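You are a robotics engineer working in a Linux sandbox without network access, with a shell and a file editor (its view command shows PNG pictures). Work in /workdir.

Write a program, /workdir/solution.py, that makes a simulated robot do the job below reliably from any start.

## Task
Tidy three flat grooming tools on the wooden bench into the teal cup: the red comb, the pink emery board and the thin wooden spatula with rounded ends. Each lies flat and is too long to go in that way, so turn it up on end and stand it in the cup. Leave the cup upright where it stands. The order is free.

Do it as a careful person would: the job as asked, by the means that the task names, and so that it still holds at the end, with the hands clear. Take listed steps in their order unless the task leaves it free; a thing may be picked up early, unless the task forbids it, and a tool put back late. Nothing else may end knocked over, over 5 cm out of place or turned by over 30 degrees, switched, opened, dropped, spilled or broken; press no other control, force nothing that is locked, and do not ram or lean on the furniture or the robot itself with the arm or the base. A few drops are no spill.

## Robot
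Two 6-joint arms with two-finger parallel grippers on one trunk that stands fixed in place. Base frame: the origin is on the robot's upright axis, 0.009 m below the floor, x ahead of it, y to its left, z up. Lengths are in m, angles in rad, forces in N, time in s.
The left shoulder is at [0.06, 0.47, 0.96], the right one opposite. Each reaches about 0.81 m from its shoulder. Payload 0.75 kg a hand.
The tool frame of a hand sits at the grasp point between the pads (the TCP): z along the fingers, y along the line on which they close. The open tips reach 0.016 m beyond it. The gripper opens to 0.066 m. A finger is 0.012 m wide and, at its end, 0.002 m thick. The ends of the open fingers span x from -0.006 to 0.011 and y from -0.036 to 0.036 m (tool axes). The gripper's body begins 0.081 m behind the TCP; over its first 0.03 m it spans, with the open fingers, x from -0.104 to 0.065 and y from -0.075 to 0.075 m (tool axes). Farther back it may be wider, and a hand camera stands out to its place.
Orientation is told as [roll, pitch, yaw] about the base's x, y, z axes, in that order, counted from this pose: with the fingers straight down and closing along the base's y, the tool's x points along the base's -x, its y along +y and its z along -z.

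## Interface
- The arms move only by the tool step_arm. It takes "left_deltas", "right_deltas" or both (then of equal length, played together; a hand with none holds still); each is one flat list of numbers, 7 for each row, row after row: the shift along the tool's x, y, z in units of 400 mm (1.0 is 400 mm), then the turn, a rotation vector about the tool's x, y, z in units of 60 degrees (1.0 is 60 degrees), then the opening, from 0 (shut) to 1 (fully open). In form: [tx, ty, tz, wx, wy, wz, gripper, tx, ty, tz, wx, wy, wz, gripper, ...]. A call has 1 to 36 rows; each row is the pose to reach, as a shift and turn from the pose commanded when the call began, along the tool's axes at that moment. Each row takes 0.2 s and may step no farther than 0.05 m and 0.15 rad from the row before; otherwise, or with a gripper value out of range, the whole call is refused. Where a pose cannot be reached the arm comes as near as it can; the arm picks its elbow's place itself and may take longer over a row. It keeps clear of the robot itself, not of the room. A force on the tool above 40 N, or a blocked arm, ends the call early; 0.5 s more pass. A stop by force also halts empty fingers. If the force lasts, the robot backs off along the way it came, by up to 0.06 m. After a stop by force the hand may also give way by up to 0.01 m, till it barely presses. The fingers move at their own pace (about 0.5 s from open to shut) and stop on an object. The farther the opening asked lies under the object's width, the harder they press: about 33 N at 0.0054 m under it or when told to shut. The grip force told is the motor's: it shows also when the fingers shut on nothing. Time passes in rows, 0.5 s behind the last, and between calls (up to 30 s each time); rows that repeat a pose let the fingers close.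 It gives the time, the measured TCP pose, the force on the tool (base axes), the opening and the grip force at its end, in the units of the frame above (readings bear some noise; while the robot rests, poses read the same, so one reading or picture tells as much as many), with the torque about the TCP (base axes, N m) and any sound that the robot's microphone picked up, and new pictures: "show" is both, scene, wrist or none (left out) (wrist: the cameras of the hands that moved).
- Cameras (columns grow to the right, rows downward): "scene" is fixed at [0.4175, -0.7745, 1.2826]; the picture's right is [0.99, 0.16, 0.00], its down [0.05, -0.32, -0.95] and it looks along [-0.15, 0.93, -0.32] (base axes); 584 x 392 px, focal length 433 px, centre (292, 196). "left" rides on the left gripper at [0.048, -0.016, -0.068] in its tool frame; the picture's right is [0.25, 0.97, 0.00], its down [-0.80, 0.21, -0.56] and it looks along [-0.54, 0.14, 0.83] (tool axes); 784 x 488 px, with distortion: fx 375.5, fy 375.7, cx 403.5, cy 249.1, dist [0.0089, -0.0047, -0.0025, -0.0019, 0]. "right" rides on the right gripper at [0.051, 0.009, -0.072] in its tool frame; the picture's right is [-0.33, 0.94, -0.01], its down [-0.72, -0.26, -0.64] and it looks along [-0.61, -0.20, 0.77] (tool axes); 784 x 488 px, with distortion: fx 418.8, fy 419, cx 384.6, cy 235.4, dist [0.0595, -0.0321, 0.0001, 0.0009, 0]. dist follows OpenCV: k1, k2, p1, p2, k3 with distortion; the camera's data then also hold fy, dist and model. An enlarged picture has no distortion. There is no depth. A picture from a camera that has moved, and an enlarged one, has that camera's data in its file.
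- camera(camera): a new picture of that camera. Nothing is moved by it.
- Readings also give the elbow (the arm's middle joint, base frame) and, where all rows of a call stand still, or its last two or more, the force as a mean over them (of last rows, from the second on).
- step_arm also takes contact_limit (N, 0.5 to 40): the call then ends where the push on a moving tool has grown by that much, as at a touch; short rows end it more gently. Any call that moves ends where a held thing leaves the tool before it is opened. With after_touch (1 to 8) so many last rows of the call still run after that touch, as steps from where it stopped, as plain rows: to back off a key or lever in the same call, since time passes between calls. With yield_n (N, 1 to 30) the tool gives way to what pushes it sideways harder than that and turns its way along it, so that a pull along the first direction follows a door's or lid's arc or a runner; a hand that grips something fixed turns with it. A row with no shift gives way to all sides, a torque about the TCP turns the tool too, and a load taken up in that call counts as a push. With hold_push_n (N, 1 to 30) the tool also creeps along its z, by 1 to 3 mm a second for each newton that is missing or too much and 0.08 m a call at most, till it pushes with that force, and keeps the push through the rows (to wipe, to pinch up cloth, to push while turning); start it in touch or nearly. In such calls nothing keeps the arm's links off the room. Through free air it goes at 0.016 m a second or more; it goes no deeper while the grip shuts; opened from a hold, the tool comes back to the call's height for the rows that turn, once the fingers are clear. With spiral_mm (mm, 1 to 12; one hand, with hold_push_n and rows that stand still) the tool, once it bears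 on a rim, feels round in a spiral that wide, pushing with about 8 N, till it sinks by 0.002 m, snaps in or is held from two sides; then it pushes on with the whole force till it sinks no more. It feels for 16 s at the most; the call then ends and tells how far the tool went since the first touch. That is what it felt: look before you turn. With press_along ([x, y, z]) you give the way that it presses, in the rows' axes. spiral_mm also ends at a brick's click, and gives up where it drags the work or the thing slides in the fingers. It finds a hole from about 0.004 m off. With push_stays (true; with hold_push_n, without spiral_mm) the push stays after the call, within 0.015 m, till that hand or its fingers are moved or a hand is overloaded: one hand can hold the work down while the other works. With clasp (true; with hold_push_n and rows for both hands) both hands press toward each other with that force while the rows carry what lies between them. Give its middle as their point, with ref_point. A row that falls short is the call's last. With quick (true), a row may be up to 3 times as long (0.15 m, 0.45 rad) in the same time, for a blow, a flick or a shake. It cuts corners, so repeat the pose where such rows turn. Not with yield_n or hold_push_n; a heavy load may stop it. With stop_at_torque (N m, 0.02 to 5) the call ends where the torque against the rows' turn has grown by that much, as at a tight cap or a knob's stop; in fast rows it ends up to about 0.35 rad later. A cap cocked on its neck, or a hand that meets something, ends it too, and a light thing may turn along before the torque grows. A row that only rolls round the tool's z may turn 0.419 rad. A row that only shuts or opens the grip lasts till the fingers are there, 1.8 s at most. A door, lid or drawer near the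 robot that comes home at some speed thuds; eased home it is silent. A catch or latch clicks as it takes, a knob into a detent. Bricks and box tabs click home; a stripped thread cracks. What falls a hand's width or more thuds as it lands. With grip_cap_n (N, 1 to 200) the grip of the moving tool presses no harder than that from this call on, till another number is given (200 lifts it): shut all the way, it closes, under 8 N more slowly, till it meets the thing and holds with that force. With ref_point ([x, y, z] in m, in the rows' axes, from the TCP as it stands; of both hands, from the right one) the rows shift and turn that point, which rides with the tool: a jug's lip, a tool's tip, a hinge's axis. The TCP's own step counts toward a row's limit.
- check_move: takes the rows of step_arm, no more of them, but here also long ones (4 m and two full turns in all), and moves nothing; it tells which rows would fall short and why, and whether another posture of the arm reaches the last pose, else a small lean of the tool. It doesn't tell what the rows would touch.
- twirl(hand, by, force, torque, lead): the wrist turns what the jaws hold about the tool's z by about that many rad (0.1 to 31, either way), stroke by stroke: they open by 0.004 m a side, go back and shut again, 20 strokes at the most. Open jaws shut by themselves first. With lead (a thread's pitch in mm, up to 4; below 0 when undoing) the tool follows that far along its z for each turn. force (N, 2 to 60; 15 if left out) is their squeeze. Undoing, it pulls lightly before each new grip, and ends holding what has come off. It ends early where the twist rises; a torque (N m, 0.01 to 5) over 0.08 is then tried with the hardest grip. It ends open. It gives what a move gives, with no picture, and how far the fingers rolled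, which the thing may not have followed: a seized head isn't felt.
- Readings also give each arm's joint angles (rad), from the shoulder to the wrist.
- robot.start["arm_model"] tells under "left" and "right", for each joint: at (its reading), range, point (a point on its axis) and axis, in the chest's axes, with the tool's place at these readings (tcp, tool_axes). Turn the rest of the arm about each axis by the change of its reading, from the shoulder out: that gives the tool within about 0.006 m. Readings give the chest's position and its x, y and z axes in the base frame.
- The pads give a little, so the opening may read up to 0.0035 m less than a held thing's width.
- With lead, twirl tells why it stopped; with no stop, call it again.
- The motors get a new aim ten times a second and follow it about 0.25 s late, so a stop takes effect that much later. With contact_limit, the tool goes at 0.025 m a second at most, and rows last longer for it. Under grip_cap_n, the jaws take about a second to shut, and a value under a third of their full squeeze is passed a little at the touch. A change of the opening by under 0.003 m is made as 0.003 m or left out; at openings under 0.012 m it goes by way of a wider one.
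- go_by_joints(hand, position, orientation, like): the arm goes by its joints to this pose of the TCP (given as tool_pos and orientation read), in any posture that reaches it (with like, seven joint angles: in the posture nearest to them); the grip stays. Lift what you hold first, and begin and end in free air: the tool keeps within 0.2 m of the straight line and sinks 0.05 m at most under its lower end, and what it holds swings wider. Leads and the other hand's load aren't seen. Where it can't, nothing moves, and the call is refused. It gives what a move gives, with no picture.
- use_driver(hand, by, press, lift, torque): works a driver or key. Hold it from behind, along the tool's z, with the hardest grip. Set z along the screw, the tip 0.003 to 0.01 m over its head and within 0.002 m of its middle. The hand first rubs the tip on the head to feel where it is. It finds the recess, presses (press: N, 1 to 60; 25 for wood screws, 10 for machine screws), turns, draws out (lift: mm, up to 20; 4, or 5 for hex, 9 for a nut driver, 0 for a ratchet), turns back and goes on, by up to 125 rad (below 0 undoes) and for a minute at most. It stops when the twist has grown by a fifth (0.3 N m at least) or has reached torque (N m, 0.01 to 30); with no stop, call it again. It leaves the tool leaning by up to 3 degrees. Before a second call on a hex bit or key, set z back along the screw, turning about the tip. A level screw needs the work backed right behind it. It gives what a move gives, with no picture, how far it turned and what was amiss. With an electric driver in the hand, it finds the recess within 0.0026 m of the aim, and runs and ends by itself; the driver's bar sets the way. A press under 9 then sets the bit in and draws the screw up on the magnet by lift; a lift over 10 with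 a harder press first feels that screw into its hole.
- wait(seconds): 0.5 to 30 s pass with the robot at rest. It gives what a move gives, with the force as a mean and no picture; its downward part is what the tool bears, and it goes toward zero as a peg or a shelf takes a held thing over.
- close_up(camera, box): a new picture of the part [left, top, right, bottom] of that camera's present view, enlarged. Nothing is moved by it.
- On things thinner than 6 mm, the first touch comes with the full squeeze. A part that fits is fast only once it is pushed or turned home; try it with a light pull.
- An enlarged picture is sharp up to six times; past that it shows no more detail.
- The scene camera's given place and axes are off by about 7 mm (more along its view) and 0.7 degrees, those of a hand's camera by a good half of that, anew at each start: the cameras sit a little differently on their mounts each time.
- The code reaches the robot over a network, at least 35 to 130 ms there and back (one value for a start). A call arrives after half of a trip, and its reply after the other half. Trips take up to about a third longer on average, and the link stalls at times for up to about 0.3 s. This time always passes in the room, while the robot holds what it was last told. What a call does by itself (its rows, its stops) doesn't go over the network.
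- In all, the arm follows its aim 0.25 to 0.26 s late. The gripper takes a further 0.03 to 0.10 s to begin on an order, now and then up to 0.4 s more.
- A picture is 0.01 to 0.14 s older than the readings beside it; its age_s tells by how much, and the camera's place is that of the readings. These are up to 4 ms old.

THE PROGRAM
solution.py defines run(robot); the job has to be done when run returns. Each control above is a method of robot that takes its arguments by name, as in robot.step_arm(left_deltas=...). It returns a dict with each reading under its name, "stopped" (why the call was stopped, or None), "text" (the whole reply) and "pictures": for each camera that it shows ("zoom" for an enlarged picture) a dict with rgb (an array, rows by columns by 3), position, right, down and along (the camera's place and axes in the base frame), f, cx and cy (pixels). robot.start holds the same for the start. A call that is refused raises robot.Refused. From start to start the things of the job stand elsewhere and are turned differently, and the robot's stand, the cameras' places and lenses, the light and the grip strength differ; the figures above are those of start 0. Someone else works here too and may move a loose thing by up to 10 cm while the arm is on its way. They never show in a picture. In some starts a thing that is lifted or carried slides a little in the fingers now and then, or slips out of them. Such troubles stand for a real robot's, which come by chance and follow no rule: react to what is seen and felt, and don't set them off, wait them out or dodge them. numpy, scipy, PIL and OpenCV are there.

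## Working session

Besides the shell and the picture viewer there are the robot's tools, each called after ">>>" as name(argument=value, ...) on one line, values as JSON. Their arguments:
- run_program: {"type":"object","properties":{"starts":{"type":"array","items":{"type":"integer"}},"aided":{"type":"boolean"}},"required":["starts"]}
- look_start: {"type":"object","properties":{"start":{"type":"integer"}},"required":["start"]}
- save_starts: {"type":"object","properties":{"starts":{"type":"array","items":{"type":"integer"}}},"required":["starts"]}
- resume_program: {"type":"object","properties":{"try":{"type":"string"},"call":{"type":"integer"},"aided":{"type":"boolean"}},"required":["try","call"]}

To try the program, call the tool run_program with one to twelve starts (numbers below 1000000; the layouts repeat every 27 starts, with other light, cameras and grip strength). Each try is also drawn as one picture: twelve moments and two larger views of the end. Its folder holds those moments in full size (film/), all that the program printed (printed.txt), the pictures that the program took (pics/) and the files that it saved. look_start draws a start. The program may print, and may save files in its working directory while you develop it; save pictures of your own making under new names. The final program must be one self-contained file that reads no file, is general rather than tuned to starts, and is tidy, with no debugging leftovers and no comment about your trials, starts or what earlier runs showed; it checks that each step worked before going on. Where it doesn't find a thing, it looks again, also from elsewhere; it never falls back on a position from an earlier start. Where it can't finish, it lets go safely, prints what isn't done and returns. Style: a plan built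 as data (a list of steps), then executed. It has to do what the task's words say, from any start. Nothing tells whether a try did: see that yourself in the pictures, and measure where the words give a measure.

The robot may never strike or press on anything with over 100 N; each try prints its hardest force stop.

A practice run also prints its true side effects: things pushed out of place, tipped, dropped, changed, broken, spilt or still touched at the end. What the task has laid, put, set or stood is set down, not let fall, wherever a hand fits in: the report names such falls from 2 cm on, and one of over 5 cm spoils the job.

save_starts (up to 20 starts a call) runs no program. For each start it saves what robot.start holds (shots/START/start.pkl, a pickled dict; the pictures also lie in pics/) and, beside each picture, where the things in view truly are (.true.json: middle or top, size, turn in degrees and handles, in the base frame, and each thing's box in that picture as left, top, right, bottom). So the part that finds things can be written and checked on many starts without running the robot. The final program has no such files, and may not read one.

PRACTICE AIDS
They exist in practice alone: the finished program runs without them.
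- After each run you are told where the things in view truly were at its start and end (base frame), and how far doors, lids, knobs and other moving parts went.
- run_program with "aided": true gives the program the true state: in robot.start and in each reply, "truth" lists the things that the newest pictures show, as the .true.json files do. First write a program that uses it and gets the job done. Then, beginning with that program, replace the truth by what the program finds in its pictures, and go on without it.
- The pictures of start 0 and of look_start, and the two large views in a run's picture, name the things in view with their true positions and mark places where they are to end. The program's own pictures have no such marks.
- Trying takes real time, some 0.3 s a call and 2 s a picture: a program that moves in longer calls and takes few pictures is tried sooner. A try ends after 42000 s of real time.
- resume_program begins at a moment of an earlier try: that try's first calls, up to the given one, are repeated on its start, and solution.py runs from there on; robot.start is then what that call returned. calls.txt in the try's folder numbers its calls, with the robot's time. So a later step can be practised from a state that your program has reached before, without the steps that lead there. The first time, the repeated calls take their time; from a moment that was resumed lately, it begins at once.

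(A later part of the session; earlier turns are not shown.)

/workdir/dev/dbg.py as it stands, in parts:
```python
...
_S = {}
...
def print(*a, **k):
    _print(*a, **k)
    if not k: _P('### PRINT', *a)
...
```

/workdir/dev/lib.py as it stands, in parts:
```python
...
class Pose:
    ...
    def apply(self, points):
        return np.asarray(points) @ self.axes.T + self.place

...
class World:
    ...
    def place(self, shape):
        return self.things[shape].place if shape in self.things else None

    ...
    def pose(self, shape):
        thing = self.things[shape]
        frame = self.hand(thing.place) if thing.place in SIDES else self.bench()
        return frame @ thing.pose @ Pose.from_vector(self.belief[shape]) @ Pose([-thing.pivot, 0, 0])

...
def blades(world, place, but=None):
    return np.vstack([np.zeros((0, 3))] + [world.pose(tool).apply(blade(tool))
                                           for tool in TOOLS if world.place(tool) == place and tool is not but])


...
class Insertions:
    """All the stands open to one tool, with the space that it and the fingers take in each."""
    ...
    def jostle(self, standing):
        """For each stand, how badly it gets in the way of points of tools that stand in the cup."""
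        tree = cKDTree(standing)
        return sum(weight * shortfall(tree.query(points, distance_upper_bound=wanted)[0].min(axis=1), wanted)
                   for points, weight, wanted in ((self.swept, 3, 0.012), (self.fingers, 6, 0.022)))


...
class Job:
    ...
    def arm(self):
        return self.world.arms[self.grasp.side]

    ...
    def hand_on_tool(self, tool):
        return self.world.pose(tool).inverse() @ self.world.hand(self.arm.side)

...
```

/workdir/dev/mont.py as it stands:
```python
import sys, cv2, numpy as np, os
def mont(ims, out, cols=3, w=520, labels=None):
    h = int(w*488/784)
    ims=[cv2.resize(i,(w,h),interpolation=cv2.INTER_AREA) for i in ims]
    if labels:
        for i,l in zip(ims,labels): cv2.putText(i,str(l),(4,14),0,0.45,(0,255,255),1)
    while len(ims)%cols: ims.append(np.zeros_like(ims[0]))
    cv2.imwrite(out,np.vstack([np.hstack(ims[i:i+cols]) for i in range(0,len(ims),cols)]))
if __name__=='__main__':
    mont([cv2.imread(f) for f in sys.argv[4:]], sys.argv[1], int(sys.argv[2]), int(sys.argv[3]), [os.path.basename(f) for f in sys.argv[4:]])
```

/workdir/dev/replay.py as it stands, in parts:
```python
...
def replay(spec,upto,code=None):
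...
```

```bash
cd /workdir && cat src/e_world.py; cat dev/dbg.py dev/replay.py dev/tr.py
```

```text
ON_BENCH, IN_CUP = "on the bench", "in the cup"
ARM_ERRORS = {"base": spread(7, 0.5), "joints": np.array([0.7, 0.8, 1e-6, 1.0, 2.5, 2.5, 3.5]) * DEGREE,
              "play": spread(2.5, 0.6), "mount": spread([2.5, 2.5, 5.5], 0.3)}
LYING_DOUBT = spread([10, 10, 0.3], [0.2, 0.2, 5])
STANDING_DOUBT = spread([3, 5, 5], [15, 5, 5])


@dataclass
class Whereabouts:
    """Where a thing is (a side stands for that hand), and the pose there of a point so far along the thing."""
    place: str
    pose: Pose
    pivot: float = 0.0


def convincing(fit, shape, place):
    """Whether a fit is good enough to tell a thing from all else."""
    if shape is CUP:
        return fit.count * fit.support > 65 and fit.support > 0.65
    ends = sum(support > 0.65 for support in fit.end_supports(shape))
    if place == ON_BENCH:
        return fit.count > 100 and fit.support > 0.86 and ends == 2
    return fit.count > 45 and fit.support > 0.8 and ends > 0


class World:
    """The arms, and the best guess at where they and the things truly are."""

    def __init__(self, robot):
        self.robot, self.arms = robot, {side: Arm(robot, side) for side in SIDES}
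        self.belief, self.things, self.lifted, self.last_loss = Belief(), {}, set(), None
        self.mounts, self.postures, self.bare_views, self.front = {}, {}, [], WORK_AREA[0][0]
        self.belief.reset("bench", [BENCH_SPREAD])
        for shape in (CUP, *TOOLS):
            self.belief.reset((shape, "growth"), [0.02])
        for side in SIDES:
            self.calibrate(side, robot.start["pictures"][side])

    def bench(self):
        return Pose((BENCH_HEIGHT + self.belief["bench"][0]) * UP)

    def base_error(self, side):
        shoulder = Pose(self.arms[side].kinematics.shoulder)
        return shoulder @ Pose.from_vector(self.belief[side, "base"]) @ shoulder.inverse()

    def hand(self, side):
        arm = self.arms[side]
        return (self.base_error(side) @ arm.kinematics.forward(arm.joints + self.belief[side, "joints"])
                @ Pose.from_vector(self.belief[side, "play"]))

    def posture(self, side, hand):
        """The joint readings at which the hand truly has this pose, or None."""
        joints = self.arms[side].kinematics.inverse(
            self.base_error(side).inverse() @ hand @ Pose.from_vector(self.belief[side, "play"]).inverse())
        return None if joints is None else joints - self.belief[side, "joints"]

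    def reading(self, side, hand):
        """The pose reading at which the hand truly has this pose."""
        joints = self.posture(side, hand)
        if joints is None:
            raise Setback(f"a pose is out of the {side} arm's reach")
        return self.arms[side].kinematics.forward(joints)

    def mount(self, side):
        return self.mounts[side] @ Pose.from_vector(self.belief[side, "mount"])

    def camera(self, side):
        return self.hand(side) @ self.mount(side)

    def place(self, shape):
        return self.things[shape].place if shape in self.things else None

    def scale(self, shape):
        return 1 + self.belief[shape, "growth"][0]

    def pose(self, shape):
        thing = self.things[shape]
        frame = self.hand(thing.place) if thing.place in SIDES else self.bench()
        return frame @ thing.pose @ Pose.from_vector(self.belief[shape]) @ Pose([-thing.pivot, 0, 0])

    def assume(self, shape, whereabouts, doubt):
        self.things[shape] = whereabouts
        self.belief.reset(shape, doubt)
        if whereabouts.place in SIDES:
            self.lifted.add(shape)

    def lose(self, shape):
        if shape in self.things:
            self.last_loss = self.pose(shape).place[:2]
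            del self.things[shape]

    def view(self, side, picture):
        return View(picture, side, self.arms[side].gap, self.mount(side).inverse(),
                    self.camera(side).inverse() @ self.bench())

    def linearised(self, pose, scale):
        """The slopes and the prior covariance of the change that a fit of pose() and scale() looks for."""
        back = pose().inverse()

        def change():
            step = back @ pose()
            return np.array([*step.place, *(step.axes - step.axes.T)[[2, 0, 1], [1, 2, 0]] / 2, scale()])

        slopes = self.belief.slopes(change)
        return slopes, slopes @ self.belief.covariance @ slopes.T

    def calibrate(self, side, picture):
        """Find how a camera sits on its hand from the fingers in its picture."""
        axes = turn(turn_vector(np.transpose([picture[axis] for axis in ("right", "down", "along")])))
        self.mounts[side] = self.arms[side].pose.inverse() @ Pose(picture["position"], axes)
        self.postures[side] = self.arms[side].joints
        for name, doubt in {**ARM_ERRORS, "growth": [1e-4]}.items():
            self.belief.reset((side, name), doubt)
        slopes, prior = self.linearised(lambda: self.mount(side).inverse(), lambda: self.scale(side))
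        fit = self.view(side, picture).fit_fingers(self.mount(side).inverse(), prior)
        if fit.support > 0.6:
            self.belief.absorb(slopes, fit.change, fit.covariance)

    def drift(self):
        """An arm's play is the less what it was, the farther the arm has moved."""
        for side, arm in self.arms.items():
            keep = np.exp(-np.linalg.norm(arm.joints - self.postures[side]) / 1.5 - 0.01)
            self.belief.reset((side, "play"), ARM_ERRORS["play"], keep)
            self.postures[side] = arm.joints

    def note_touch(self, side):
        """Take in that this hand's fingertips rest on the bench."""
        def height():
            return (self.hand(side).apply(FINGER_CORNER) - self.bench().place)[2:]

        self.drift()
        slopes = self.belief.slopes(height)
        prior = slopes @ self.belief.covariance @ slopes.T
        trust = prior / (prior + 0.001 ** 2)
        self.belief.absorb(slopes, -trust @ height(), prior * (1 - trust))

    def look(self, side, picture=None):
        """Learn from a hand camera's picture; gives the things seen in it."""
        self.drift()
        view = self.view(side, picture or self.robot.camera(camera=side)["pictures"][side])
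        found = {shape: self.track(view, shape) if shape in self.things else False for shape in (CUP, *TOOLS)}
        seen = [shape for shape in found if found[shape]]
        for shape in found:
            if found[shape] is False and self.place(shape) not in SIDES and self.search(view, shape, seen):
                seen.append(shape)
        if self.hand(side).place[2] > self.bench().place[2] + 0.12:
            self.bare_views = [*self.bare_views[-15:], (view, view.bare(), self.camera(side).inverse())]
            grid = self.bench().apply(box_points(*WORK_AREA, spacing=0.01) @ np.eye(2, 3))
            self.front = np.percentile(np.append(grid[self.bare(grid), 0], self.front), 3)
        return seen

    def behind_cup(self, eye, points):
        """Which points the cup's wall hides from an eye above them."""
        cup = self.pose(CUP).place
        shares = np.clip((cup[2] + CUP.height + 0.003 - points[:, 2]) / np.maximum(eye[2] - points[:, 2], 1e-3), 0, 1)
        radii = np.linalg.norm((np.linspace(points, points + shares[:, None] * (eye - points), 15) - cup)[..., :2], axis=2)
        return (shares > 0) & (radii.min(axis=0) < CUP.corner + 0.002) & (radii.max(axis=0) > CUP.corner - CUP_WALL)

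    def depths(self, view, shape, taken):
        """For each pixel, how far away the other tools and the other hand are; 0 where a taken tool is."""
        other, back = opposite(view.side), self.camera(view.side).inverse()
        bodies = [(self.pose(tool).apply(blade(tool)), tool in taken)
                  for tool in TOOLS if tool in self.things and tool is not shape]
        bodies += [(self.hand(other).apply(part), False) for part in hand_parts(self.arms[other].gap)]
        depths = np.full(view.hidden.shape, np.inf)
        for body, in_front in bodies:
            points = back.apply(body)
            if view.read(~view.outside, points).any():
                rows, columns = np.nonzero(grown(view.region(points), 9))
                closest = cKDTree(view.project(points)).query(np.column_stack([columns, rows]))[1]
                depths[rows, columns] = 0 if in_front else np.minimum(depths[rows, columns], points[closest, 2])
        return depths

    def match(self, view, shape, taken=()):
        """Fit a thing near where it is believed to be; gives the fit and its slopes, or None if it is out of view."""
        camera, pose = self.camera(view.side), self.pose(shape)
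        expected = camera.inverse() @ pose @ Pose(axes=np.eye(3) * self.scale(shape))
        if not view.read(~view.outside, expected.apply(solid(shape))).any():
            return None, None
        depths = self.depths(view, shape, taken)

        def shown(points):
            clear = view.read(depths, expected.apply(points)) > expected.apply(points)[:, 2] + 0.004
            if shape is CUP:
                return clear & (points[:, 2] > 0.04)
            return clear & ~self.behind_cup(camera.place, pose.apply(points)) if CUP in self.things else clear

        slopes, prior = self.linearised(lambda: self.camera(view.side).inverse() @ self.pose(shape),
                                        lambda: self.scale(shape))
        return view.fit(shape, expected, prior, shown), slopes

    def track(self, view, shape):
        """Follow a known thing: True if it shows, False if it should but does not, None if it cannot show.

        One that is plainly not in its place on the bench is lost.
        """
        lying = self.place(shape) == ON_BENCH
        self.belief.loosen(shape, spread([0.7, 0.7, 0], [0, 0, 0.3]) if lying else spread(0.3, 0.5))
        fit, slopes = self.match(view, shape)
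        if fit is None or fit.count < 25:
            return None
        ends = fit.end_supports(shape) if lying and shape is not CUP else []
        if fit.support > 0.6 and fit.surprise < 5 and max(ends, default=1) > 0.4:
            self.belief.absorb(slopes, fit.change, fit.covariance)
            return True
        if lying and fit.count > 110 and fit.support < 0.3:
            self.lose(shape)
        return False

    def lying_guesses(self, view, shape):
        back = self.camera(view.side).inverse() @ self.bench()
        spots = box_points(*WORK_AREA, spacing=0.005) @ np.eye(2, 3)
        spots = spots[unit(back.inverse().place - spots)[:, 2] > 0.55]
        spots = spots[view.read(view.tint(shape), back.apply(spots + 0.6 * shape.height * UP)) > 0.45]
        if not len(spots):
            return []
        middle = Pose(np.median(spots, axis=0))
        yaws = [0.0] if shape is CUP else np.arange(0, 180, 5) * DEGREE
        changes = np.array([(*spot, 0, 0, yaw, 0) for spot in spots[::len(spots) // 1500 + 1] - middle.place for yaw in yaws])
        return [middle @ pose for pose in view.likeliest(shape, back @ middle, changes)]

    def standing_guesses(self, view, shape):
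        if shape not in self.lifted or CUP not in self.things or view.side in map(self.place, TOOLS):
            return []
        cup, changes = self.bench().inverse() @ self.pose(CUP), []
        for sector, out, aside in itertools.product(np.arange(0, 360, 8) * DEGREE, (-0.024, -0.008, 0.008), (-0.012, 0, 0.012)):
            tip = np.array([out, aside, CUP_FLOOR])
            down = unit(tip - [rim_radius(shape), 0, CUP.height])
            face = unit(np.cross(down, [0, 1, 0]))
            pose = Pose(axes=turn(sector * UP)) @ Pose(tip, np.column_stack([down, np.cross(face, down), face]))
            changes.append([*pose.apply(-tip_of(shape)), *turn_vector(pose.axes), 0])
        frame = self.camera(view.side).inverse() @ self.pose(CUP)
        return [cup @ pose for pose in view.likeliest(shape, frame, np.array(changes))]

    def search(self, view, shape, taken):
        """Look for a thing anywhere on the bench or in the cup, except where the taken things show."""
        guesses = [(Whereabouts(ON_BENCH, pose), LYING_DOUBT) for pose in self.lying_guesses(view, shape)]
        guesses += [(Whereabouts(IN_CUP, pose), STANDING_DOUBT) for pose in self.standing_guesses(view, shape)]
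        for whereabouts, doubt in guesses:
            before = self.belief.copy(), dict(self.things)
            self.assume(shape, whereabouts, doubt)
            fit, slopes = self.match(view, shape, taken)
            if fit and fit.surprise < 4.5 and convincing(fit, shape, whereabouts.place):
                self.belief.absorb(slopes, fit.change, fit.covariance)
                return True
            self.belief, self.things = before
        return False

    def bare(self, points):
        """Which points some picture has shown bare bench behind."""
        return np.any([view.read(bare, back.apply(points)) for view, bare, back in self.bare_views], axis=0)

    def clutter(self, points, margin):
        """The share of these points under which, within a margin, some thing may stand."""
        heights = points[:, 2] - margin - self.bench().place[2]
        probes = self.bench().apply(np.column_stack([points[:, :2], np.clip(heights, 0, 0.06)]))
        return np.mean(~self.bare(probes) & (points[:, 0] > self.front + 0.04) & (heights < 0.09))


# ================= development wrapper
import pickle, traceback, time as _time
np.set_printoptions(precision=1, suppress=True, linewidth=200)
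TRUE = {'comb': 'wide comb', 'emery board': 'emery board', 'spatula': 'wooden spatula', 'cup': 'rinse cup'}
class Rec:
    def __init__(self, robot):
        self._r = robot; self.start = robot.start; self.Refused = robot.Refused
        self.log = [('start', {}, dict(robot.start))]; self.t = 0
        self.truth = {t['name']: t for t in robot.start.get('truth', [])}; self.fresh = set(self.truth)
    def __getattr__(self, name):
        f = getattr(self._r, name)
        def g(**kw):
            r = f(**kw); self.log.append((name, kw, dict(r))); self.t = r.get('time_s', self.t)
            if r['pictures']:
                new = {t['name']: t for t in r.get('truth', [])}; self.truth.update(new); self.fresh = set(new)
            odd = [l for l in r['text'].split('\n') if not l.startswith(('time_s', 'left', 'right', 'chest')) and not r['pictures']]
            if odd or r['stopped']: _P('!!', name, r['stopped'], odd)
            return r
        return g
_S = {}
def _P(*a): print(len(_S['r'].log) - 1, *a, file=_S['out'], flush=True)
def _wrap(cls, name, after=None, before=None):
    f = getattr(cls, name)
    def g(self, *a, **k):
        if before: before(self, *a)
        r = f(self, *a, **k)
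        if after: after(self, r, *a)
        return r
    setattr(cls, name, g)
def _match(w, r, view, shape, taken=()):
    f = r[0]
    if f is None or f.count == 0: return
    p = w.camera(view.side).inverse() @ w.pose(shape) @ Pose(axes=np.eye(3) * w.scale(shape))
    _S['fits'].setdefault((len(_S['r'].log) - 1, view.side), []).append((view.project(p.apply(varied(f.points, f.change)[0])), f.visible, f.agreeing, _S['mode'], shape.name, f.support))
    if (_S['mode'] == 't' and f.count >= 25 and (shape is _S.get('tool') or f.support < 0.8 or f.surprise > 3)) or (_S['mode'] == 's' and f.support > 0.7 and f.count > 44 and f.surprise < 5 and (shape is CUP or sum(e > .4 for e in f.end_supports(shape)) > (w.place(shape) == ON_BENCH))):
        _S['notes'].append('%s%s%s n%d s%.2f u%.1f%s' % ('?' * (_S['mode'] == 's'), shape.name[:2], {ON_BENCH: '', IN_CUP: '*'}.get(w.place(shape), '^'), f.count, f.support, f.surprise, '' if shape is CUP or min(f.end_supports(shape), default=1) > .8 else np.round(f.end_supports(shape), 1)))
def _look(w, seen, side, pic=None):
    T = _S['r'].truth; e = ''
    if CUP in w.things and 'rinse cup' in T:
        for s in TOOLS:
            if s in w.things and TRUE[s.name] in _S['r'].fresh and w.place(s) != ON_BENCH and s is _S.get('tool'):
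                t = T[TRUE[s.name]]
                d = w.pose(s).apply([0, 0, s.height / 2]) - w.pose(CUP).apply([0, 0, .05]) - (np.array(t['centre']) - T['rinse cup']['centre'])
                e += ' E%s%s t%.0f/%.0f' % (s.name[:2], d * 1000, np.degrees(np.arcsin(abs(w.pose(s).axes[2, 0]))), t.get('tilt', -1))
    _P('  look', side[0], [s.name[:2] for s in seen], ' | '.join(_S['notes']), e); _S['notes'] = []
_wrap(World, 'match', _match); _wrap(World, 'look', _look)
_wrap(World, 'track', before=lambda *a: _S.update(mode='t')); _wrap(World, 'search', before=lambda *a: _S.update(mode='s'))
_print = print
def print(*a, **k):
    _print(*a, **k)
    if not k: _P('### PRINT', *a)
_wrap(World, 'lose', lambda w, r, s: _P('  lose', s.name))
def _feel(a, r, limit):
    L = [x[2] for x in _S['r'].log[_S['i0']:] if a.side + '_force' in x[2]]
    _P('  feel', r, np.diff([_S['z0']] + [x[a.side + '_tool_pos'][2] for x in L]) * 1000, 'Fz', np.array([x[a.side + '_force'][2] for x in L]))
_wrap(Arm, 'feel_down', _feel, lambda a, l: _S.update(i0=len(_S['r'].log), z0=a.pose.place[2]))
_wrap(World, 'note_touch', before=lambda w, s: _P('  touch at', (w.hand(s).apply(FINGER_CORNER) - w.bench().place)[2] * 1000, 'bench', w.bench().place[2]))
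def _grip(a, opening):
    j = _S['job']; t = _S['tool']
    if opening == 0: _P('  at', (j.grasp.facing(j.world.pose(t)).inverse() @ j.world.hand(a.side)).apply(FINGER_CORNER) * 1000, 'rot', turn_vector((j.grasp.facing(j.world.pose(t)) @ j.grasp.hand_on(t)).axes.T @ j.world.hand(a.side).axes) / DEGREE, 'q', a.joints)
_wrap(Arm, 'grip', lambda a, r, o: _P('  gap', a.gap), _grip)
def _step(name):
    def before(j, tool=None): _S.update(job=j, tool=tool); _P(name.upper(), tool and tool.name, 't', _S['r'].t)
    def after(j, r, tool=None):
        if name == 'choose': _P('  grasp', r, j.spot.place * 100 if r else '', j.grasp.side, 'lean', round(j.grasp.lean / DEGREE), 'inset', j.grasp.inset, 'cost %.2f' % grasp_cost(j.world, tool, j.grasp, j.world.pose(tool)), 'at', j.world.pose(tool).place * 100, 'front %.2f' % j.world.front)
        if name == 'carry': _P('  stand az %.0f way %d stretch %.0f aside %.3f' % (j.stand.azimuth / DEGREE, j.stand.way, j.stand.stretch / DEGREE, j.stand.aside), 'q', j.arm.joints, 'watch yaw %.0f' % (bearing(j.world.hand(opposite(j.arm.side)).axes[:, 2]) / DEGREE))
    _wrap(Job, name, after, before)
for _n in FETCH + STAND + ('clear_hands', 'lay_down', 'back_out'): _step(_n)
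_wrap(Job, 'inspect', lambda j, r, t, s: _P('   in hand', j.world.belief[t] / spread(1, 1), 'tip', j.tip(t) * 1000 if CUP in j.world.things else '', 'F', j.arm.force))
_route = route
def route(w, side, hand, load):
    t0 = _time.process_time(); path = _route(w, side, hand, load); a = w.arms[side]
    P = w.base_error(side).apply(a.kinematics.carried(np.array([a.joints] + path) + w.belief[side, 'joints'], np.vstack(hand_parts(a.gap) + [load])))
    C = np.vstack([blades(w, IN_CUP), w.pose(CUP).apply(solid(CUP))]) if w.place(CUP) else np.zeros((1, 3))
    c = cKDTree(C).query(P)[0].min(axis=1) * 1000; o = nearest(P.reshape(-1, 3), arm_points(w, opposite(side), w.hand(opposite(side)))) * 1000
    z = (P[..., 2].min() - w.bench().place[2]) * 1000; b = abs(np.array(path) - np.linspace(a.joints, path[-1], len(path) + 1)[1:]).max()
    if c.min() < 40 or o < 50 or z < 165 or b > 0.25: _P('  route', side[0], len(path), 'cup %.0f/%.0f/%.0f arm %.0f z %.0f x %.2f bend %.2f cpu %.1f' % (c[0], c.min(), c[-1], o, z, P[..., 0].max(), b, _time.process_time() - t0))
    return path
_run = run
def run(robot):
    robot = Rec(robot); _S.update(r=robot, out=open('dbg.txt', 'w'), fits={}, notes=[])
    t0 = _time.process_time()
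    try: _run(robot)
    except BaseException: _P(traceback.format_exc()); raise
    finally:
        _P('END t', robot.t, 'cpu', _time.process_time() - t0, 'pics', sum(len(x[2]['pictures']) for x in robot.log))
        if type(robot._r).__name__ != 'Replay':
            for _, _, r in robot.log:
                r['pictures'] = {k: {**p, 'rgb': None} for k, p in r['pictures'].items()}
            pickle.dump(robot.log, open('log.pkl', 'wb'))
        pickle.dump(_S['fits'], open('fits.pkl', 'wb'))
import sys,pickle,glob,cv2,numpy as np,importlib.util,os,tempfile
class Done(Exception): pass
class Replay:
    class Refused(Exception): pass
    def __init__(s,run,upto):
        s.log=pickle.load(open(run+'/log.pkl','rb')); s.i=0; s.upto=upto
        files=iter(sorted(glob.glob(run+'/pics/*.png')))
        for l in s.log:
            for k in sorted(l[2]['pictures']): l[2]['pictures'][k]['rgb']=cv2.imread(next(files))[...,::-1]
        s.start=s.log[0][2]
    def __getattr__(s,name):
        def f(**kw):
            s.i+=1
            if s.i>s.upto or s.i>=len(s.log): raise Done
            if s.log[s.i][0]!=name: print('diverged at',s.i,name,s.log[s.i][0]); raise Done
            return s.log[s.i][2]
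        return f
def replay(spec,upto,code=None):
    a=spec.split('.'); run=glob.glob('/workdir/runs/%03d_start%s'%(int(a[0]),a[1]))[0]
    sp=importlib.util.spec_from_file_location('sol',code or run+'/solution.py'); m=importlib.util.module_from_spec(sp); sys.modules['sol']=m; sp.loader.exec_module(m)
    os.makedirs('/tmp/rp',exist_ok=True); os.chdir('/tmp/rp')
    try: m.run(Replay(run,upto))
    except Done: pass
    os.chdir('/workdir')
    return m,m._S['job']
import sys,pickle,glob,numpy as np
np.set_printoptions(precision=1,suppress=True,linewidth=200)
a=sys.argv[1].split('.'); run=glob.glob('/workdir/runs/%03d_start%s'%(int(a[0]),a[1] if len(a)>1 else '*'))[0]
log=pickle.load(open(run+'/log.pkl','rb'))
name=sys.argv[2]; last=None; cup=None
lo,hi=map(int,sys.argv[3:5]) if len(sys.argv)>3 else (0,9999)
T=0
for i,(n,kw,r) in enumerate(log):
    T=r.get('time_s',T)
    tr={t['name']:t for t in r.get('truth',[])} if r['pictures'] else {}
    if 'rinse cup' in tr: cup=np.array(tr['rinse cup']['centre'])
    for k,t in tr.items():
        if name in k and lo<=i<=hi:
            c=np.array(t['centre'])
            if last is None or np.linalg.norm(c-last)>0.0004:
                print(i,T,k,c*1000,'rel',(c-cup)*1000 if cup is not None else '',{x:t[x] for x in t if x not in('name','centre','box','size')}); last=c
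```

```bash
cd /workdir && grep -n "CARRY spatula" runs/012_start14/dbg.txt | head; awk '/CARRY spatula/{f=1} f' runs/012_start14/dbg.txt | head -70; python3 dev/tr.py 12.14 cup | tail; cat dev/show.py
```

```text
116:160 CARRY spatula t 242.3
124:177 CARRY spatula t 282.6
163:238 CARRY spatula t 365.4
160 CARRY spatula t 242.3
164   look l ['cu', 'co', 'em', 'sp'] sp^ n144 s1.00 u1.3  Esp[ 2.  -3.5 -0.7] t83/97
168   look l ['cu', 'co', 'em', 'sp'] sp^ n130 s0.92 u0.7  Esp[ 2.8 -1.9  0.1] t83/83
172   look l ['cu', 'co', 'em', 'sp'] sp^ n144 s1.00 u0.7  Esp[ 1.8 -5.  -1.5] t83/98
176   look l ['cu', 'co', 'em', 'sp'] sp^ n134 s0.90 u0.6  Esp[ 3.3 -2.7  0.2] t83/84
176 ### PRINT Setback in carry (spatula): things do not keep still
176 BACK_OUT spatula t 281.1
177 LOCATE spatula t 282.6
177 CARRY spatula t 282.6
180   look l ['cu', 'co', 'em', 'sp'] sp^ n130 s0.88 u0.3  Esp[ 3.4 -2.6  0.4] t83/84
180   stand az 100 way 1 stretch 0 aside 0.000 q [0.6 0.6 0.  0.8 1.2 1.3 1.9] watch yaw -37
180 LOWER spatula t 288.1
181   look r ['em', 'sp'] sp^ n88 s0.95 u1.2  Esp[ 1.4 -1.5  0.3] t82/84
182   look l ['cu', 'co', 'em', 'sp'] sp^ n130 s0.90 u0.6  Esp[ 0.9 -0.8  0.4] t83/84
182    in hand [ 0.4 -0.6 -2.5  2.4 -1.4  1. ] tip [ -5.   14.4 182. ] F [-23.2 -15.  -10.5]
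187   look r ['em', 'sp'] sp^ n88 s0.94 u0.4  Esp[0.8 0.4 1.6] t83/84
188   look l ['cu', 'co', 'em', 'sp'] sp^ n132 s0.89 u0.7  Esp[0.8 0.3 1. ] t83/84
188    in hand [ 0.7 -0.8 -3.   2.5 -1.3  0.8] tip [ -4.1  14.2 182.7] F [-0.1 -1.2 -8.1]
191   look l ['cu', 'co', 'em', 'sp'] sp^ n83 s0.84 u0.5[0.7]  Esp[1.2 0.4 0.7] t84/84
191    in hand [-0.2 -0.8 -2.9  2.5 -0.4  0.9] tip [ -0.3  13.4 114.3] F [4.1 1.6 5.8]
196   look l ['cu', 'co', 'em', 'sp'] sp^ n65 s0.86 u0.5[0.7]  Esp[0.5 1.2 0.2] t84/83
196    in hand [-0.2 -0.8 -2.7  2.5  1.   0.9] tip [-2.1 13.9 80.7] F [2.  1.3 5. ]
202   feel True [ 0.  -0.1] Fz [18.9 20.5]
203   look l ['cu', 'em', 'sp'] sp^ n71 s0.94 u1.0[0.8]  Esp[ 1.  -1.5  0.8] t84/84
203    in hand [-1.8 -0.8 -2.3  2.3 -0.4  0.8] tip [ 5.4 16.6 50.4] F [11.2  5.2 20.5]
203 ### PRINT Setback in lower (spatula): its tip did not reach the cup's floor
203 BACK_OUT spatula t 311.5
207 LAY_DOWN spatula t 318.1
217   feel True [-1.8 -2.8 -1.  -0.9 -0.4] Fz [ 6.5  6.8  6.7  9.8 13. ]
218   gap 0.0414
220   look r ['sp'] sp n160 s1.00 u0.8 
221 LOCATE spatula t 344.4
221 CHOOSE spatula t 344.4
221   grasp ()  right lean 19 inset 0.023 cost 0.31 at [ 42.1 -25.2  85.6] front 0.28
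221 APPROACH spatula t 344.4
223   look r ['cu', 'sp'] sp n72 s1.00 u1.0 
225   look r ['sp'] sp n129 s1.00 u1.1 
228   look r ['sp'] sp n160 s1.00 u0.8 
229 PINCH spatula t 354.6
233   feel True [-1.5 -1.4 -2.6 -0.5] Fz [ 6.7  6.6  6.5 12. ]
234   look r ['sp'] sp n160 s1.00 u0.7 
234   touch at 1.239003264999261 bench 0.8564105138680416
234   at [-51.    1.6   1. ] rot [-0.3 -0.1 -0.1] q [ 0.5  0.1  0.   2.2  0.2  0.5 -0.4]
235   gap 0.0167
235 LIFT spatula t 360.9
237   look r ['sp'] sp^ n88 s1.00 u1.3  Esp[ 1.5 -0.3 -1.2] t1/0
237    in hand [ 0.4 -0.4 -1.5  2.7 -0.7  0.1] tip [  30.7 -185.7   32.9] F [ -0.9  -0.1 -10. ]
238 CARRY spatula t 365.4
242   look l ['cu', 'co', 'em', 'sp'] sp^ n146 s1.00 u0.9  Esp[ 2.1 -2.3  0.2] t84/97
242   stand az 70 way -1 stretch 0 aside 0.006 q [0.7 0.1 0.  1.6 1.4 0.6 1.6] watch yaw -66
242 LOWER spatula t 374.8
243   look r ['em', 'sp'] sp^ n86 s0.92 u1.4[0.8]  Esp[ 1.7 -0.4 -2.1] t83/97
244   look l ['cu', 'co', 'em', 'sp'] sp^ n146 s1.00 u1.4  Esp[ 1.9 -2.3 -0.3] t84/97
244    in hand [ 2.9 -0.3 -1.4  5.5 -1.2  0.8] tip [ -9.4 -15.3 184.7] F [-10.1  -9.6  -3.3]
247   look r ['em', 'sp'] sp^ n84 s0.90 u0.6[0.7]  Esp[ 1.1 -1.5 -0.4] t83/98
248   look l ['cu', 'co', 'em', 'sp'] sp^ n145 s1.00 u0.7  Esp[ 1.5 -2.3 -0. ] t83/98
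248    in hand [ 3.3 -0.4 -1.7  6.1 -1.3  0.8] tip [ -8.4 -11.  184. ] F [-11.7 -10.8  -4.4]
250   look l ['cu', 'co', 'em', 'sp'] sp^ n131 s0.97 u1.0  Esp[ 2.9 -2.5  1.4] t83/98
250    in hand [ 1.7 -0.3 -1.6  6.6 -1.1  1. ] tip [ -9.8  -8.4 116.6] F [-2.  -0.3  3.4]
252   look l ['cu', 'co', 'em', 'sp'] sp^ n118 s0.98 u0.8  Esp[ 1.9 -3.6 -0.2] t83/98
252    in hand [ 1.2 -0.3 -1.4  7.1 -1.4  1. ] tip [ -9.1 -10.3  85.8] F [1.7 3.  6.2]
268   feel True [-1.6 -2.2 -2.1 -2.5 -1.8 -1.6 -2.2 -0.9 -1.3 -1.7 -2.1 -0.3 -0.2] Fz [7.  6.2 7.2 5.4 5.8 5.7 5.8 5.1 6.3 5.6 5.9 7.1 7.5]
269   look l ['cu', 'co', 'em', 'sp'] em* n71 s0.70 u0.9 | sp^ n47 s1.00 u0.4  Esp[ 1.3 -1.8  0. ] t82/99
269    in hand [ 0.6 -0.3 -1.3  6.9 -1.   1. ] tip [-7.  -8.8  4.3] F [0.8 2.8 7.5]
269 RELEASE spatula t 402.3
270   gap 0.0296
272 CONFIRM spatula t 408.5
273   look l ['cu', 'co', 'em', 'sp'] em* n72 s0.62 u1.3 | sp* n51 s1.00 u1.3  Esp[-0.4  0.2  2.2] t81/105
273   route r 22 cup 35/35/211 arm 221 z 90 x 0.47 bend 0.02 cpu 0.0
276   look r ['cu', 'co', 'em', 'sp'] sp* n43 s0.65 u1.7  Esp[ 0.3 -3.5 -1.9] t78/105
0 0.0 rinse cup [442. -10. 909.] rel [0. 0. 0.] {'yaw': 63.0, 'tilt': 0, 'foot_top_z': [0.859, 0.959]}
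65 100.8 rinse cup [443.  -9. 909.] rel [0. 0. 0.] {'yaw': 62.0, 'tilt': 0, 'foot_top_z': [0.859, 0.959]}
120 177.3 rinse cup [444.  -9. 909.] rel [0. 0. 0.] {'yaw': 62.0, 'tilt': 0, 'foot_top_z': [0.859, 0.959]}
220 341.6 rinse cup [444.  -8. 909.] rel [0. 0. 0.] {'yaw': 61.0, 'tilt': 0, 'foot_top_z': [0.859, 0.959]}
269 402.3 rinse cup [444.  -7. 909.] rel [0. 0. 0.] {'yaw': 61.0, 'tilt': 0, 'foot_top_z': [0.859, 0.959]}
import sys,pickle,glob,cv2,numpy as np
sys.path.insert(0,'/workdir/dev')
from mont import mont
a=sys.argv[1].split('.'); run=glob.glob('/workdir/runs/%03d_start%s'%(int(a[0]),a[1] if len(a)>1 else '*'))[0]
log=pickle.load(open(run+'/log.pkl','rb')); fits=pickle.load(open(run+'/fits.pkl','rb'))
files=sorted(glob.glob(run+'/pics/*.png')); keys=[(i,s) for i,l in enumerate(log) for s in sorted(l[2]['pictures'])]; assert len(keys)==len(files),(len(keys),len(files)); files=dict(zip(keys,files))
cols=int(sys.argv[2]); ims=[]; labs=[]
ix=[]
for a in sys.argv[3:]:
    if '-' in a: lo,hi=map(int,a.split('-')); ix+=[i for i in range(lo,min(hi+1,len(log))) if log[i][2]['pictures']]
    else: ix.append(int(a))
for i in ix:
    for side,c in log[i][2]['pictures'].items():
        if side=='scene': continue
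        im=cv2.imread(files[i,side])
        im=cv2.undistort(im,np.array([[c['f'],0,c['cx']],[0,c['fy'],c['cy']],[0,0,1]]),np.array(c['dist'],float))
        for P,V,A,mode,name,sup in fits.get((i,side),[]):
            if mode=='s' and sup<0.7: continue
            for p,v,a in zip(P,V,A): cv2.circle(im,np.int32(np.round(p*4)),5 if v else 3,(0,255,0) if a else (0,0,255) if v else (255,128,0),-1,cv2.LINE_AA,2)
        ims.append(im); labs.append('%d%s'%(i,side[0]))
mont(ims,'/workdir/pics/a.png',cols,min(784,1500//cols),labs)
```

```bash
cd /workdir && python3 dev/show.py 12.14 2 188 191 196 203; for n in comb emery spat; do python3 dev/tr.py 12.14 $n 160 222; done
```

```text
164 253.3 wide comb [463. -12. 943.] rel [19. -3. 34.] {'yaw': 159.0, 'tilt': 81, 'foot_top_z': [0.863, 1.022]}
203 311.5 wide comb [464. -12. 942.] rel [20. -3. 33.] {'yaw': 161.0, 'tilt': 81, 'foot_top_z': [0.863, 1.022]}
220 341.6 wide comb [463. -11. 943.] rel [19. -3. 34.] {'yaw': 161.0, 'tilt': 81, 'foot_top_z': [0.863, 1.022]}
164 253.3 emery board [422.   3. 937.] rel [-22.  12.  28.] {'yaw': -117.0, 'tilt': 100, 'foot_top_z': [0.863, 1.012]}
203 311.5 emery board [422.   4. 937.] rel [-22.  13.  28.] {'yaw': -117.0, 'tilt': 100, 'foot_top_z': [0.863, 1.012]}
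164 253.3 wooden spatula [ 431.  -29. 1120.] rel [-13. -20. 211.] {'yaw': -17.0, 'tilt': 97, 'foot_top_z': [1.045, 1.195]}
168 262.7 wooden spatula [ 437.   13. 1115.] rel [ -7.  22. 206.] {'yaw': 14.0, 'tilt': 83, 'foot_top_z': [1.04, 1.19]}
172 271.9 wooden spatula [ 433.  -26. 1122.] rel [-11. -17. 213.] {'yaw': -17.0, 'tilt': 98, 'foot_top_z': [1.047, 1.196]}
176 281.1 wooden spatula [ 438.   15. 1116.] rel [ -6.  24. 207.] {'yaw': 14.0, 'tilt': 84, 'foot_top_z': [1.041, 1.191]}
187 293.7 wooden spatula [ 438.   14. 1116.] rel [ -6.  23. 207.] {'yaw': 13.0, 'tilt': 84, 'foot_top_z': [1.041, 1.191]}
191 298.2 wooden spatula [ 441.   12. 1048.] rel [ -3.  21. 139.] {'yaw': 13.0, 'tilt': 84, 'foot_top_z': [0.973, 1.123]}
196 303.6 wooden spatula [ 440.   11. 1015.] rel [ -4.  20. 106.] {'yaw': 13.0, 'tilt': 83, 'foot_top_z': [0.94, 1.09]}
203 311.5 wooden spatula [444.  16. 984.] rel [ 0. 25. 75.] {'yaw': 13.0, 'tilt': 84, 'foot_top_z': [0.909, 1.059]}
220 341.6 wooden spatula [ 420. -247.  861.] rel [ -24. -239.  -48.] {'yaw': 134.0, 'tilt': 0, 'foot_top_z': [0.859, 0.863]}
```

View /workdir/pics/a.png

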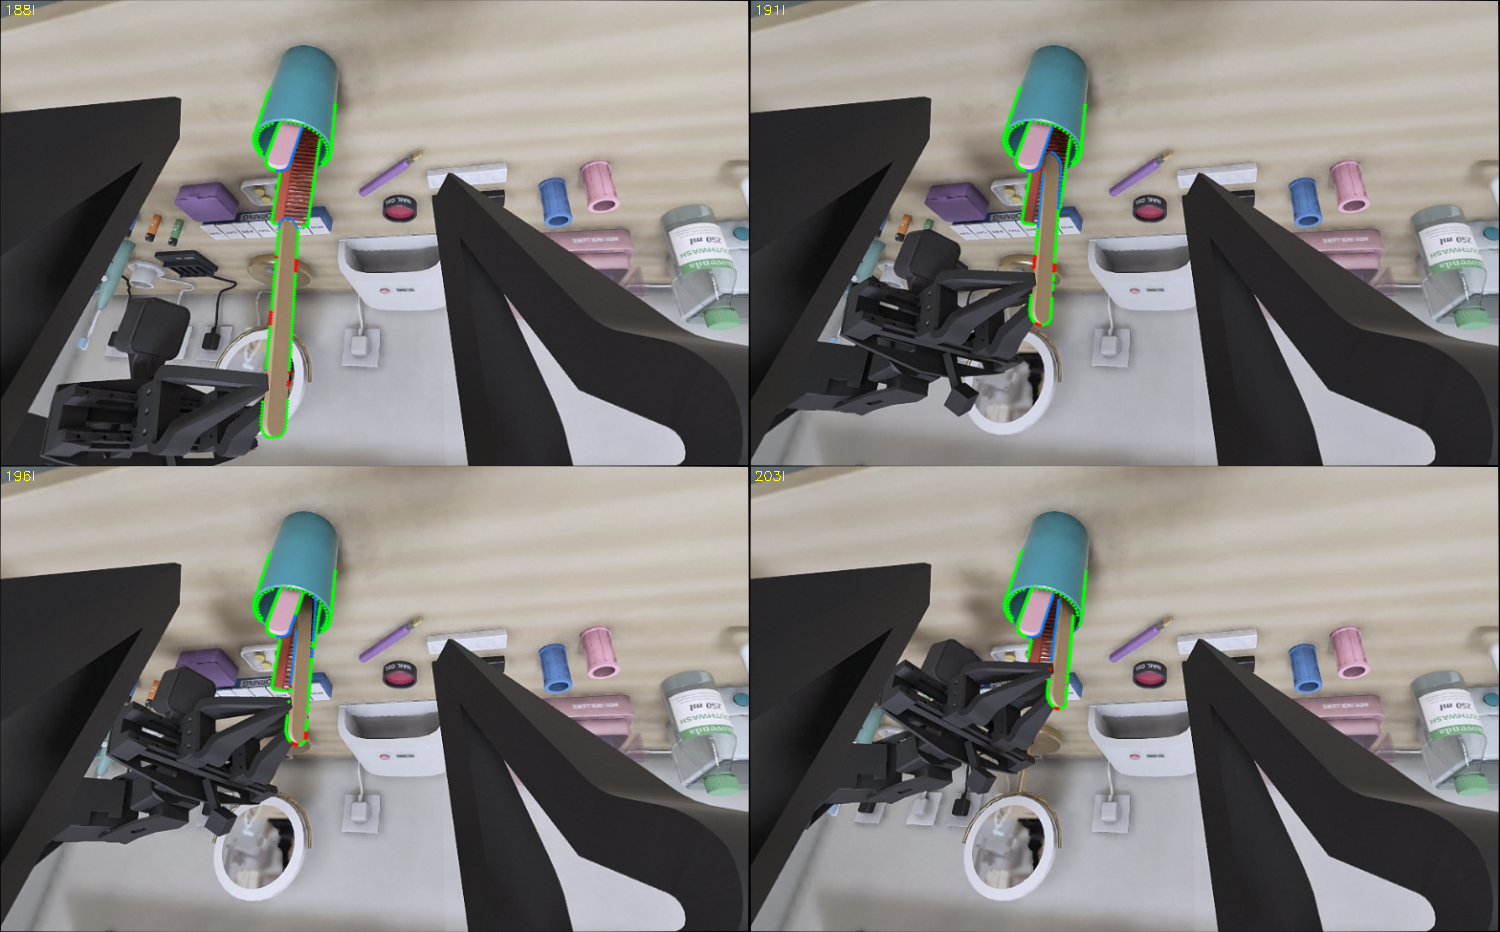

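```bash
cd /workdir/dev && cat > t5.py <<'E'
from replay import *
import sys
np.set_printoptions(precision=2,suppress=True,linewidth=200)
for c in sys.argv[2:]:
    m,j=replay(sys.argv[1],int(c))
    w=j.world; tool=m._S['tool']; side=j.arm.side
    ins=m.Insertions(w,tool,side,j.hand_on_tool(tool))
    B=m.blades(w,m.IN_CUP); jo=ins.jostle(B); T=m.cKDTree(B)
    print(c,'n',len(ins.stands),'present',j.stand)
    for i in np.argsort(ins.costs+jo)[:8]:
        s=ins.stands[i]
        print('  az %4.0f way %2d st %2.0f as %.3f cost %.2f jostle %.2f swept %.1f fing %.1f'%(np.degrees(s.azimuth),s.way,np.degrees(s.stretch),s.aside,ins.costs[i],jo[i],1000*T.query(ins.swept[i])[0].min(),1000*T.query(ins.fingers[i])[0].min()))
    print('  all', sorted({(round(np.degrees(s.azimuth)),s.way,round(c,1)) for s,c in zip(ins.stands,ins.costs) if s.aside==0}))
    for t in m.TOOLS:
        if w.place(t)==m.IN_CUP: print('  ',t.name,(w.pose(t).apply([[t.length/2,0,0],[-t.length/2,0,0]])-w.pose(m.CUP).place).ravel()*1000)
E
python3 t5.py 12.14 160 164 168 180 242; grep "stand az\|grasp" ../runs/012_start14/dbg.txt
```

```text
Setback in approach (spatula): the spatula is not to be seen
160 n 84 present Stand(azimuth=np.float64(1.2217304763960306), way=-1, stretch=0.0, aside=0.006)
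  az   70 way -1 st  0 as 0.006 cost 0.73 jostle 1.33 swept 4.3 fing 19.3
  az   60 way -1 st 15 as 0.006 cost 1.60 jostle 0.68 swept 6.6 fing 19.5
  az   60 way -1 st 15 as 0.000 cost 1.42 jostle 1.73 swept 2.9 fing 21.0
  az   40 way -1 st 15 as -0.006 cost 2.41 jostle 0.88 swept 6.8 fing 16.9
  az   60 way -1 st 15 as -0.006 cost 1.60 jostle 1.80 swept 2.9 fing 19.4
  az   80 way -1 st  0 as 0.006 cost 0.73 jostle 2.68 swept 2.2 fing 14.7
  az   70 way -1 st  0 as 0.000 cost 0.55 jostle 2.94 swept 0.9 fing 16.3
  az   30 way -1 st  0 as -0.006 cost 1.54 jostle 2.06 swept 6.3 fing 11.5
  all [(-20, -1, np.float64(0.8)), (-20, 1, np.float64(0.5)), (-10, -1, np.float64(0.5)), (-10, 1, np.float64(0.3)), (0, -1, np.float64(0.5)), (0, 1, np.float64(0.2)), (10, -1, np.float64(0.5)), (10, 1, np.float64(0.2)), (20, -1, np.float64(0.5)), (20, 1, np.float64(0.2)), (30, -1, np.float64(1.4)), (30, 1, np.float64(0.7)), (40, -1, np.float64(2.2)), (40, 1, np.float64(2.7)), (60, -1, np.float64(1.4)), (60, 1, np.float64(1.8)), (70, -1, np.float64(0.6)), (70, 1, np.float64(0.4)), (80, -1, np.float64(0.5)), (80, 1, np.float64(0.2)), (90, -1, np.float64(0.5)), (90, 1, np.float64(0.2)), (100, -1, np.float64(0.5)), (100, 1, np.float64(0.2)), (110, -1, np.float64(0.5)), (110, 1, np.float64(0.3)), (120, -1, np.float64(1.0)), (120, 1, np.float64(0.8))]
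   comb [  9.    1.4   8.1  32.3  -7.8 166.1]
   emery board [ -4.3   9.1   6.9 -33.9  13.9 153.9]
Setback in approach (spatula): the spatula is not to be seen
164 n 42 present Stand(azimuth=np.float64(1.7453292519943295), way=1, stretch=0.0, aside=0.0)
  az  100 way  1 st  0 as 0.000 cost 0.28 jostle 6.62 swept 2.4 fing 2.5
  az   80 way  1 st  0 as 0.000 cost 0.23 jostle 6.72 swept 1.6 fing 3.0
  az   90 way  1 st  0 as -0.006 cost 0.41 jostle 6.91 swept 1.6 fing 2.6
  az  100 way  1 st  0 as 0.006 cost 0.46 jostle 6.94 swept 2.4 fing 1.9
  az   80 way  1 st  0 as 0.006 cost 0.41 jostle 7.03 swept 2.9 fing 1.3
  az   90 way  1 st  0 as 0.000 cost 0.23 jostle 7.29 swept 1.9 fing 1.6
  az   80 way  1 st  0 as -0.006 cost 0.41 jostle 7.13 swept 1.6 fing 2.2
  az   70 way  1 st  0 as -0.006 cost 0.59 jostle 6.96 swept 1.3 fing 2.8
  all [(-20, 1, np.float64(1.1)), (-10, 1, np.float64(1.2)), (0, 1, np.float64(1.1)), (10, 1, np.float64(1.1)), (20, 1, np.float64(0.8)), (30, 1, np.float64(0.8)), (40, 1, np.float64(2.4)), (60, 1, np.float64(1.5)), (70, 1, np.float64(0.4)), (80, 1, np.float64(0.2)), (90, 1, np.float64(0.2)), (100, 1, np.float64(0.3)), (110, 1, np.float64(0.4)), (120, 1, np.float64(0.9))]
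   comb [  9.4   0.3   8.3  33.5  -9.6 166.2]
   emery board [ -4.6   7.5   7.1 -33.3  11.  154.3]
Setback in approach (spatula): the spatula is not to be seen
168 n 84 present Stand(azimuth=np.float64(1.2217304763960306), way=-1, stretch=0.0, aside=0.006)
  az   70 way -1 st  0 as 0.006 cost 0.78 jostle 1.17 swept 4.9 fing 19.0
  az   60 way -1 st 15 as 0.006 cost 0.93 jostle 1.20 swept 5.5 fing 16.9
  az   60 way -1 st 15 as 0.000 cost 0.75 jostle 1.59 swept 3.3 fing 20.4
  az   60 way -1 st 15 as -0.006 cost 0.93 jostle 1.72 swept 3.3 fing 18.4
  az   80 way -1 st  0 as 0.006 cost 0.78 jostle 2.63 swept 2.5 fing 14.3
  az   70 way -1 st  0 as 0.000 cost 0.60 jostle 2.89 swept 1.3 fing 15.6
  az   40 way -1 st 15 as -0.006 cost 2.70 jostle 1.26 swept 6.9 fing 14.4
  az   70 way -1 st  0 as -0.006 cost 0.78 jostle 3.55 swept 0.6 fing 13.6
  all [(-20, -1, np.float64(1.6)), (-20, 1, np.float64(1.1)), (-10, -1, np.float64(0.6)), (-10, 1, np.float64(1.2)), (0, -1, np.float64(0.6)), (0, 1, np.float64(1.1)), (10, -1, np.float64(0.6)), (10, 1, np.float64(1.1)), (20, -1, np.float64(1.4)), (20, 1, np.float64(0.8)), (30, -1, np.float64(1.5)), (30, 1, np.float64(1.1)), (40, -1, np.float64(2.5)), (40, 1, np.float64(2.3)), (60, -1, np.float64(0.7)), (60, 1, np.float64(1.5)), (70, -1, np.float64(0.6)), (70, 1, np.float64(0.4)), (80, -1, np.float64(0.6)), (80, 1, np.float64(0.2)), (90, -1, np.float64(0.6)), (90, 1, np.float64(0.2)), (100, -1, np.float64(0.6)), (100, 1, np.float64(0.3)), (110, -1, np.float64(0.6)), (110, 1, np.float64(0.4)), (120, -1, np.float64(1.1)), (120, 1, np.float64(0.9))]
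   comb [  9.6   1.1   8.4  33.3  -8.7 166.3]
   emery board [ -4.5   7.7   7.2 -33.2  11.6 154.4]
Setback in approach (spatula): the spatula is not to be seen
Setback in carry (spatula): things do not keep still
180 n 42 present Stand(azimuth=np.float64(1.7453292519943295), way=1, stretch=0.0, aside=0.0)
  az  100 way  1 st  0 as 0.000 cost 0.35 jostle 6.22 swept 2.9 fing 3.0
  az    0 way  1 st  0 as -0.006 cost 0.50 jostle 6.52 swept 2.8 fing 2.4
  az  100 way  1 st  0 as 0.006 cost 0.53 jostle 6.87 swept 2.6 fing 1.8
  az  100 way  1 st  0 as -0.006 cost 0.53 jostle 6.94 swept 1.5 fing 2.7
  az   90 way  1 st  0 as -0.006 cost 0.50 jostle 6.99 swept 0.9 fing 3.1
  az   80 way  1 st  0 as 0.006 cost 0.50 jostle 7.01 swept 2.9 fing 1.4
  az   10 way  1 st  0 as -0.006 cost 0.83 jostle 6.73 swept 1.0 fing 3.6
  az   80 way  1 st  0 as 0.000 cost 0.32 jostle 7.25 swept 0.5 fing 3.0
  all [(-20, 1, np.float64(1.0)), (-10, 1, np.float64(0.5)), (0, 1, np.float64(0.3)), (10, 1, np.float64(0.7)), (20, 1, np.float64(0.7)), (30, 1, np.float64(1.2)), (40, 1, np.float64(2.0)), (60, 1, np.float64(1.4)), (70, 1, np.float64(0.5)), (80, 1, np.float64(0.3)), (90, 1, np.float64(0.3)), (100, 1, np.float64(0.4)), (110, 1, np.float64(0.5)), (120, 1, np.float64(1.0))]
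   comb [  9.3   1.7   8.6  32.9  -8.5 166.5]
   emery board [ -5.1   7.7   7.3 -33.   11.9 154.7]
Setback in approach (spatula): the spatula is not to be seen
Setback in carry (spatula): things do not keep still
Setback in lower (spatula): its tip did not reach the cup's floor
242 n 81 present Stand(azimuth=np.float64(1.2217304763960306), way=-1, stretch=0.0, aside=0.006)
  az   70 way -1 st  0 as 0.006 cost 0.57 jostle 1.15 swept 4.7 fing 19.9
  az   60 way -1 st 15 as 0.006 cost 0.75 jostle 1.36 swept 4.8 fing 17.3
  az   40 way -1 st 15 as -0.006 cost 0.85 jostle 1.35 swept 6.0 fing 15.1
  az   60 way -1 st 15 as 0.000 cost 0.57 jostle 1.65 swept 3.1 fing 20.9
  az   60 way -1 st 15 as -0.006 cost 0.75 jostle 1.79 swept 3.1 fing 18.5
  az   80 way -1 st  0 as 0.006 cost 0.57 jostle 2.56 swept 2.3 fing 15.1
  az   70 way -1 st  0 as 0.000 cost 0.39 jostle 2.79 swept 1.4 fing 15.9
  az   30 way -1 st 15 as -0.006 cost 0.72 jostle 3.18 swept 4.1 fing 9.6
  all [(-20, -1, np.float64(0.7)), (-20, 1, np.float64(0.5)), (-10, -1, np.float64(0.4)), (-10, 1, np.float64(0.4)), (0, -1, np.float64(0.4)), (0, 1, np.float64(0.1)), (10, -1, np.float64(0.4)), (10, 1, np.float64(0.1)), (20, -1, np.float64(0.4)), (20, 1, np.float64(0.1)), (30, -1, np.float64(0.5)), (30, 1, np.float64(1.2)), (40, -1, np.float64(0.7)), (60, -1, np.float64(0.6)), (60, 1, np.float64(2.3)), (70, -1, np.float64(0.4)), (70, 1, np.float64(0.3)), (80, -1, np.float64(0.4)), (80, 1, np.float64(0.1)), (90, -1, np.float64(0.4)), (90, 1, np.float64(0.1)), (100, -1, np.float64(0.4)), (100, 1, np.float64(0.2)), (110, -1, np.float64(0.5)), (110, 1, np.float64(0.4)), (120, -1, np.float64(1.1)), (120, 1, np.float64(1.7))]
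   comb [  9.3   0.7   8.5  34.4  -9.4 166.2]
   emery board [ -5.5   6.6   6.8 -32.7  11.6 154.3]
9   grasp ()  left lean 27 inset 0.023 cost 0.37 at [54.1 23.7 85.8] front 0.25
37   stand az -20 way 1 stretch 0 aside 0.000 q [ 1.   0.5  0.   0.8 -0.5  1.  -2.5] watch yaw 94
72   grasp ()  right lean 19 inset 0.023 cost 0.74 at [ 37.6 -12.8  85.9] front 0.25
94   stand az -20 way -1 stretch 30 aside 0.006 q [ 1.4  0.9  0.   0.8 -1.9  1.7 -1.5] watch yaw -81
126   grasp ()  right lean 19 inset 0.023 cost 0.16 at [ 50.3 -20.6  85.7] front 0.26
140   grasp ()  right lean 12 inset 0.023 cost 0.92 at [ 41.6 -25.2  85.7] front 0.26
180   stand az 100 way 1 stretch 0 aside 0.000 q [0.6 0.6 0.  0.8 1.2 1.3 1.9] watch yaw -37
221   grasp ()  right lean 19 inset 0.023 cost 0.31 at [ 42.1 -25.2  85.6] front 0.28
242   stand az 70 way -1 stretch 0 aside 0.006 q [0.7 0.1 0.  1.6 1.4 0.6 1.6] watch yaw -66
```

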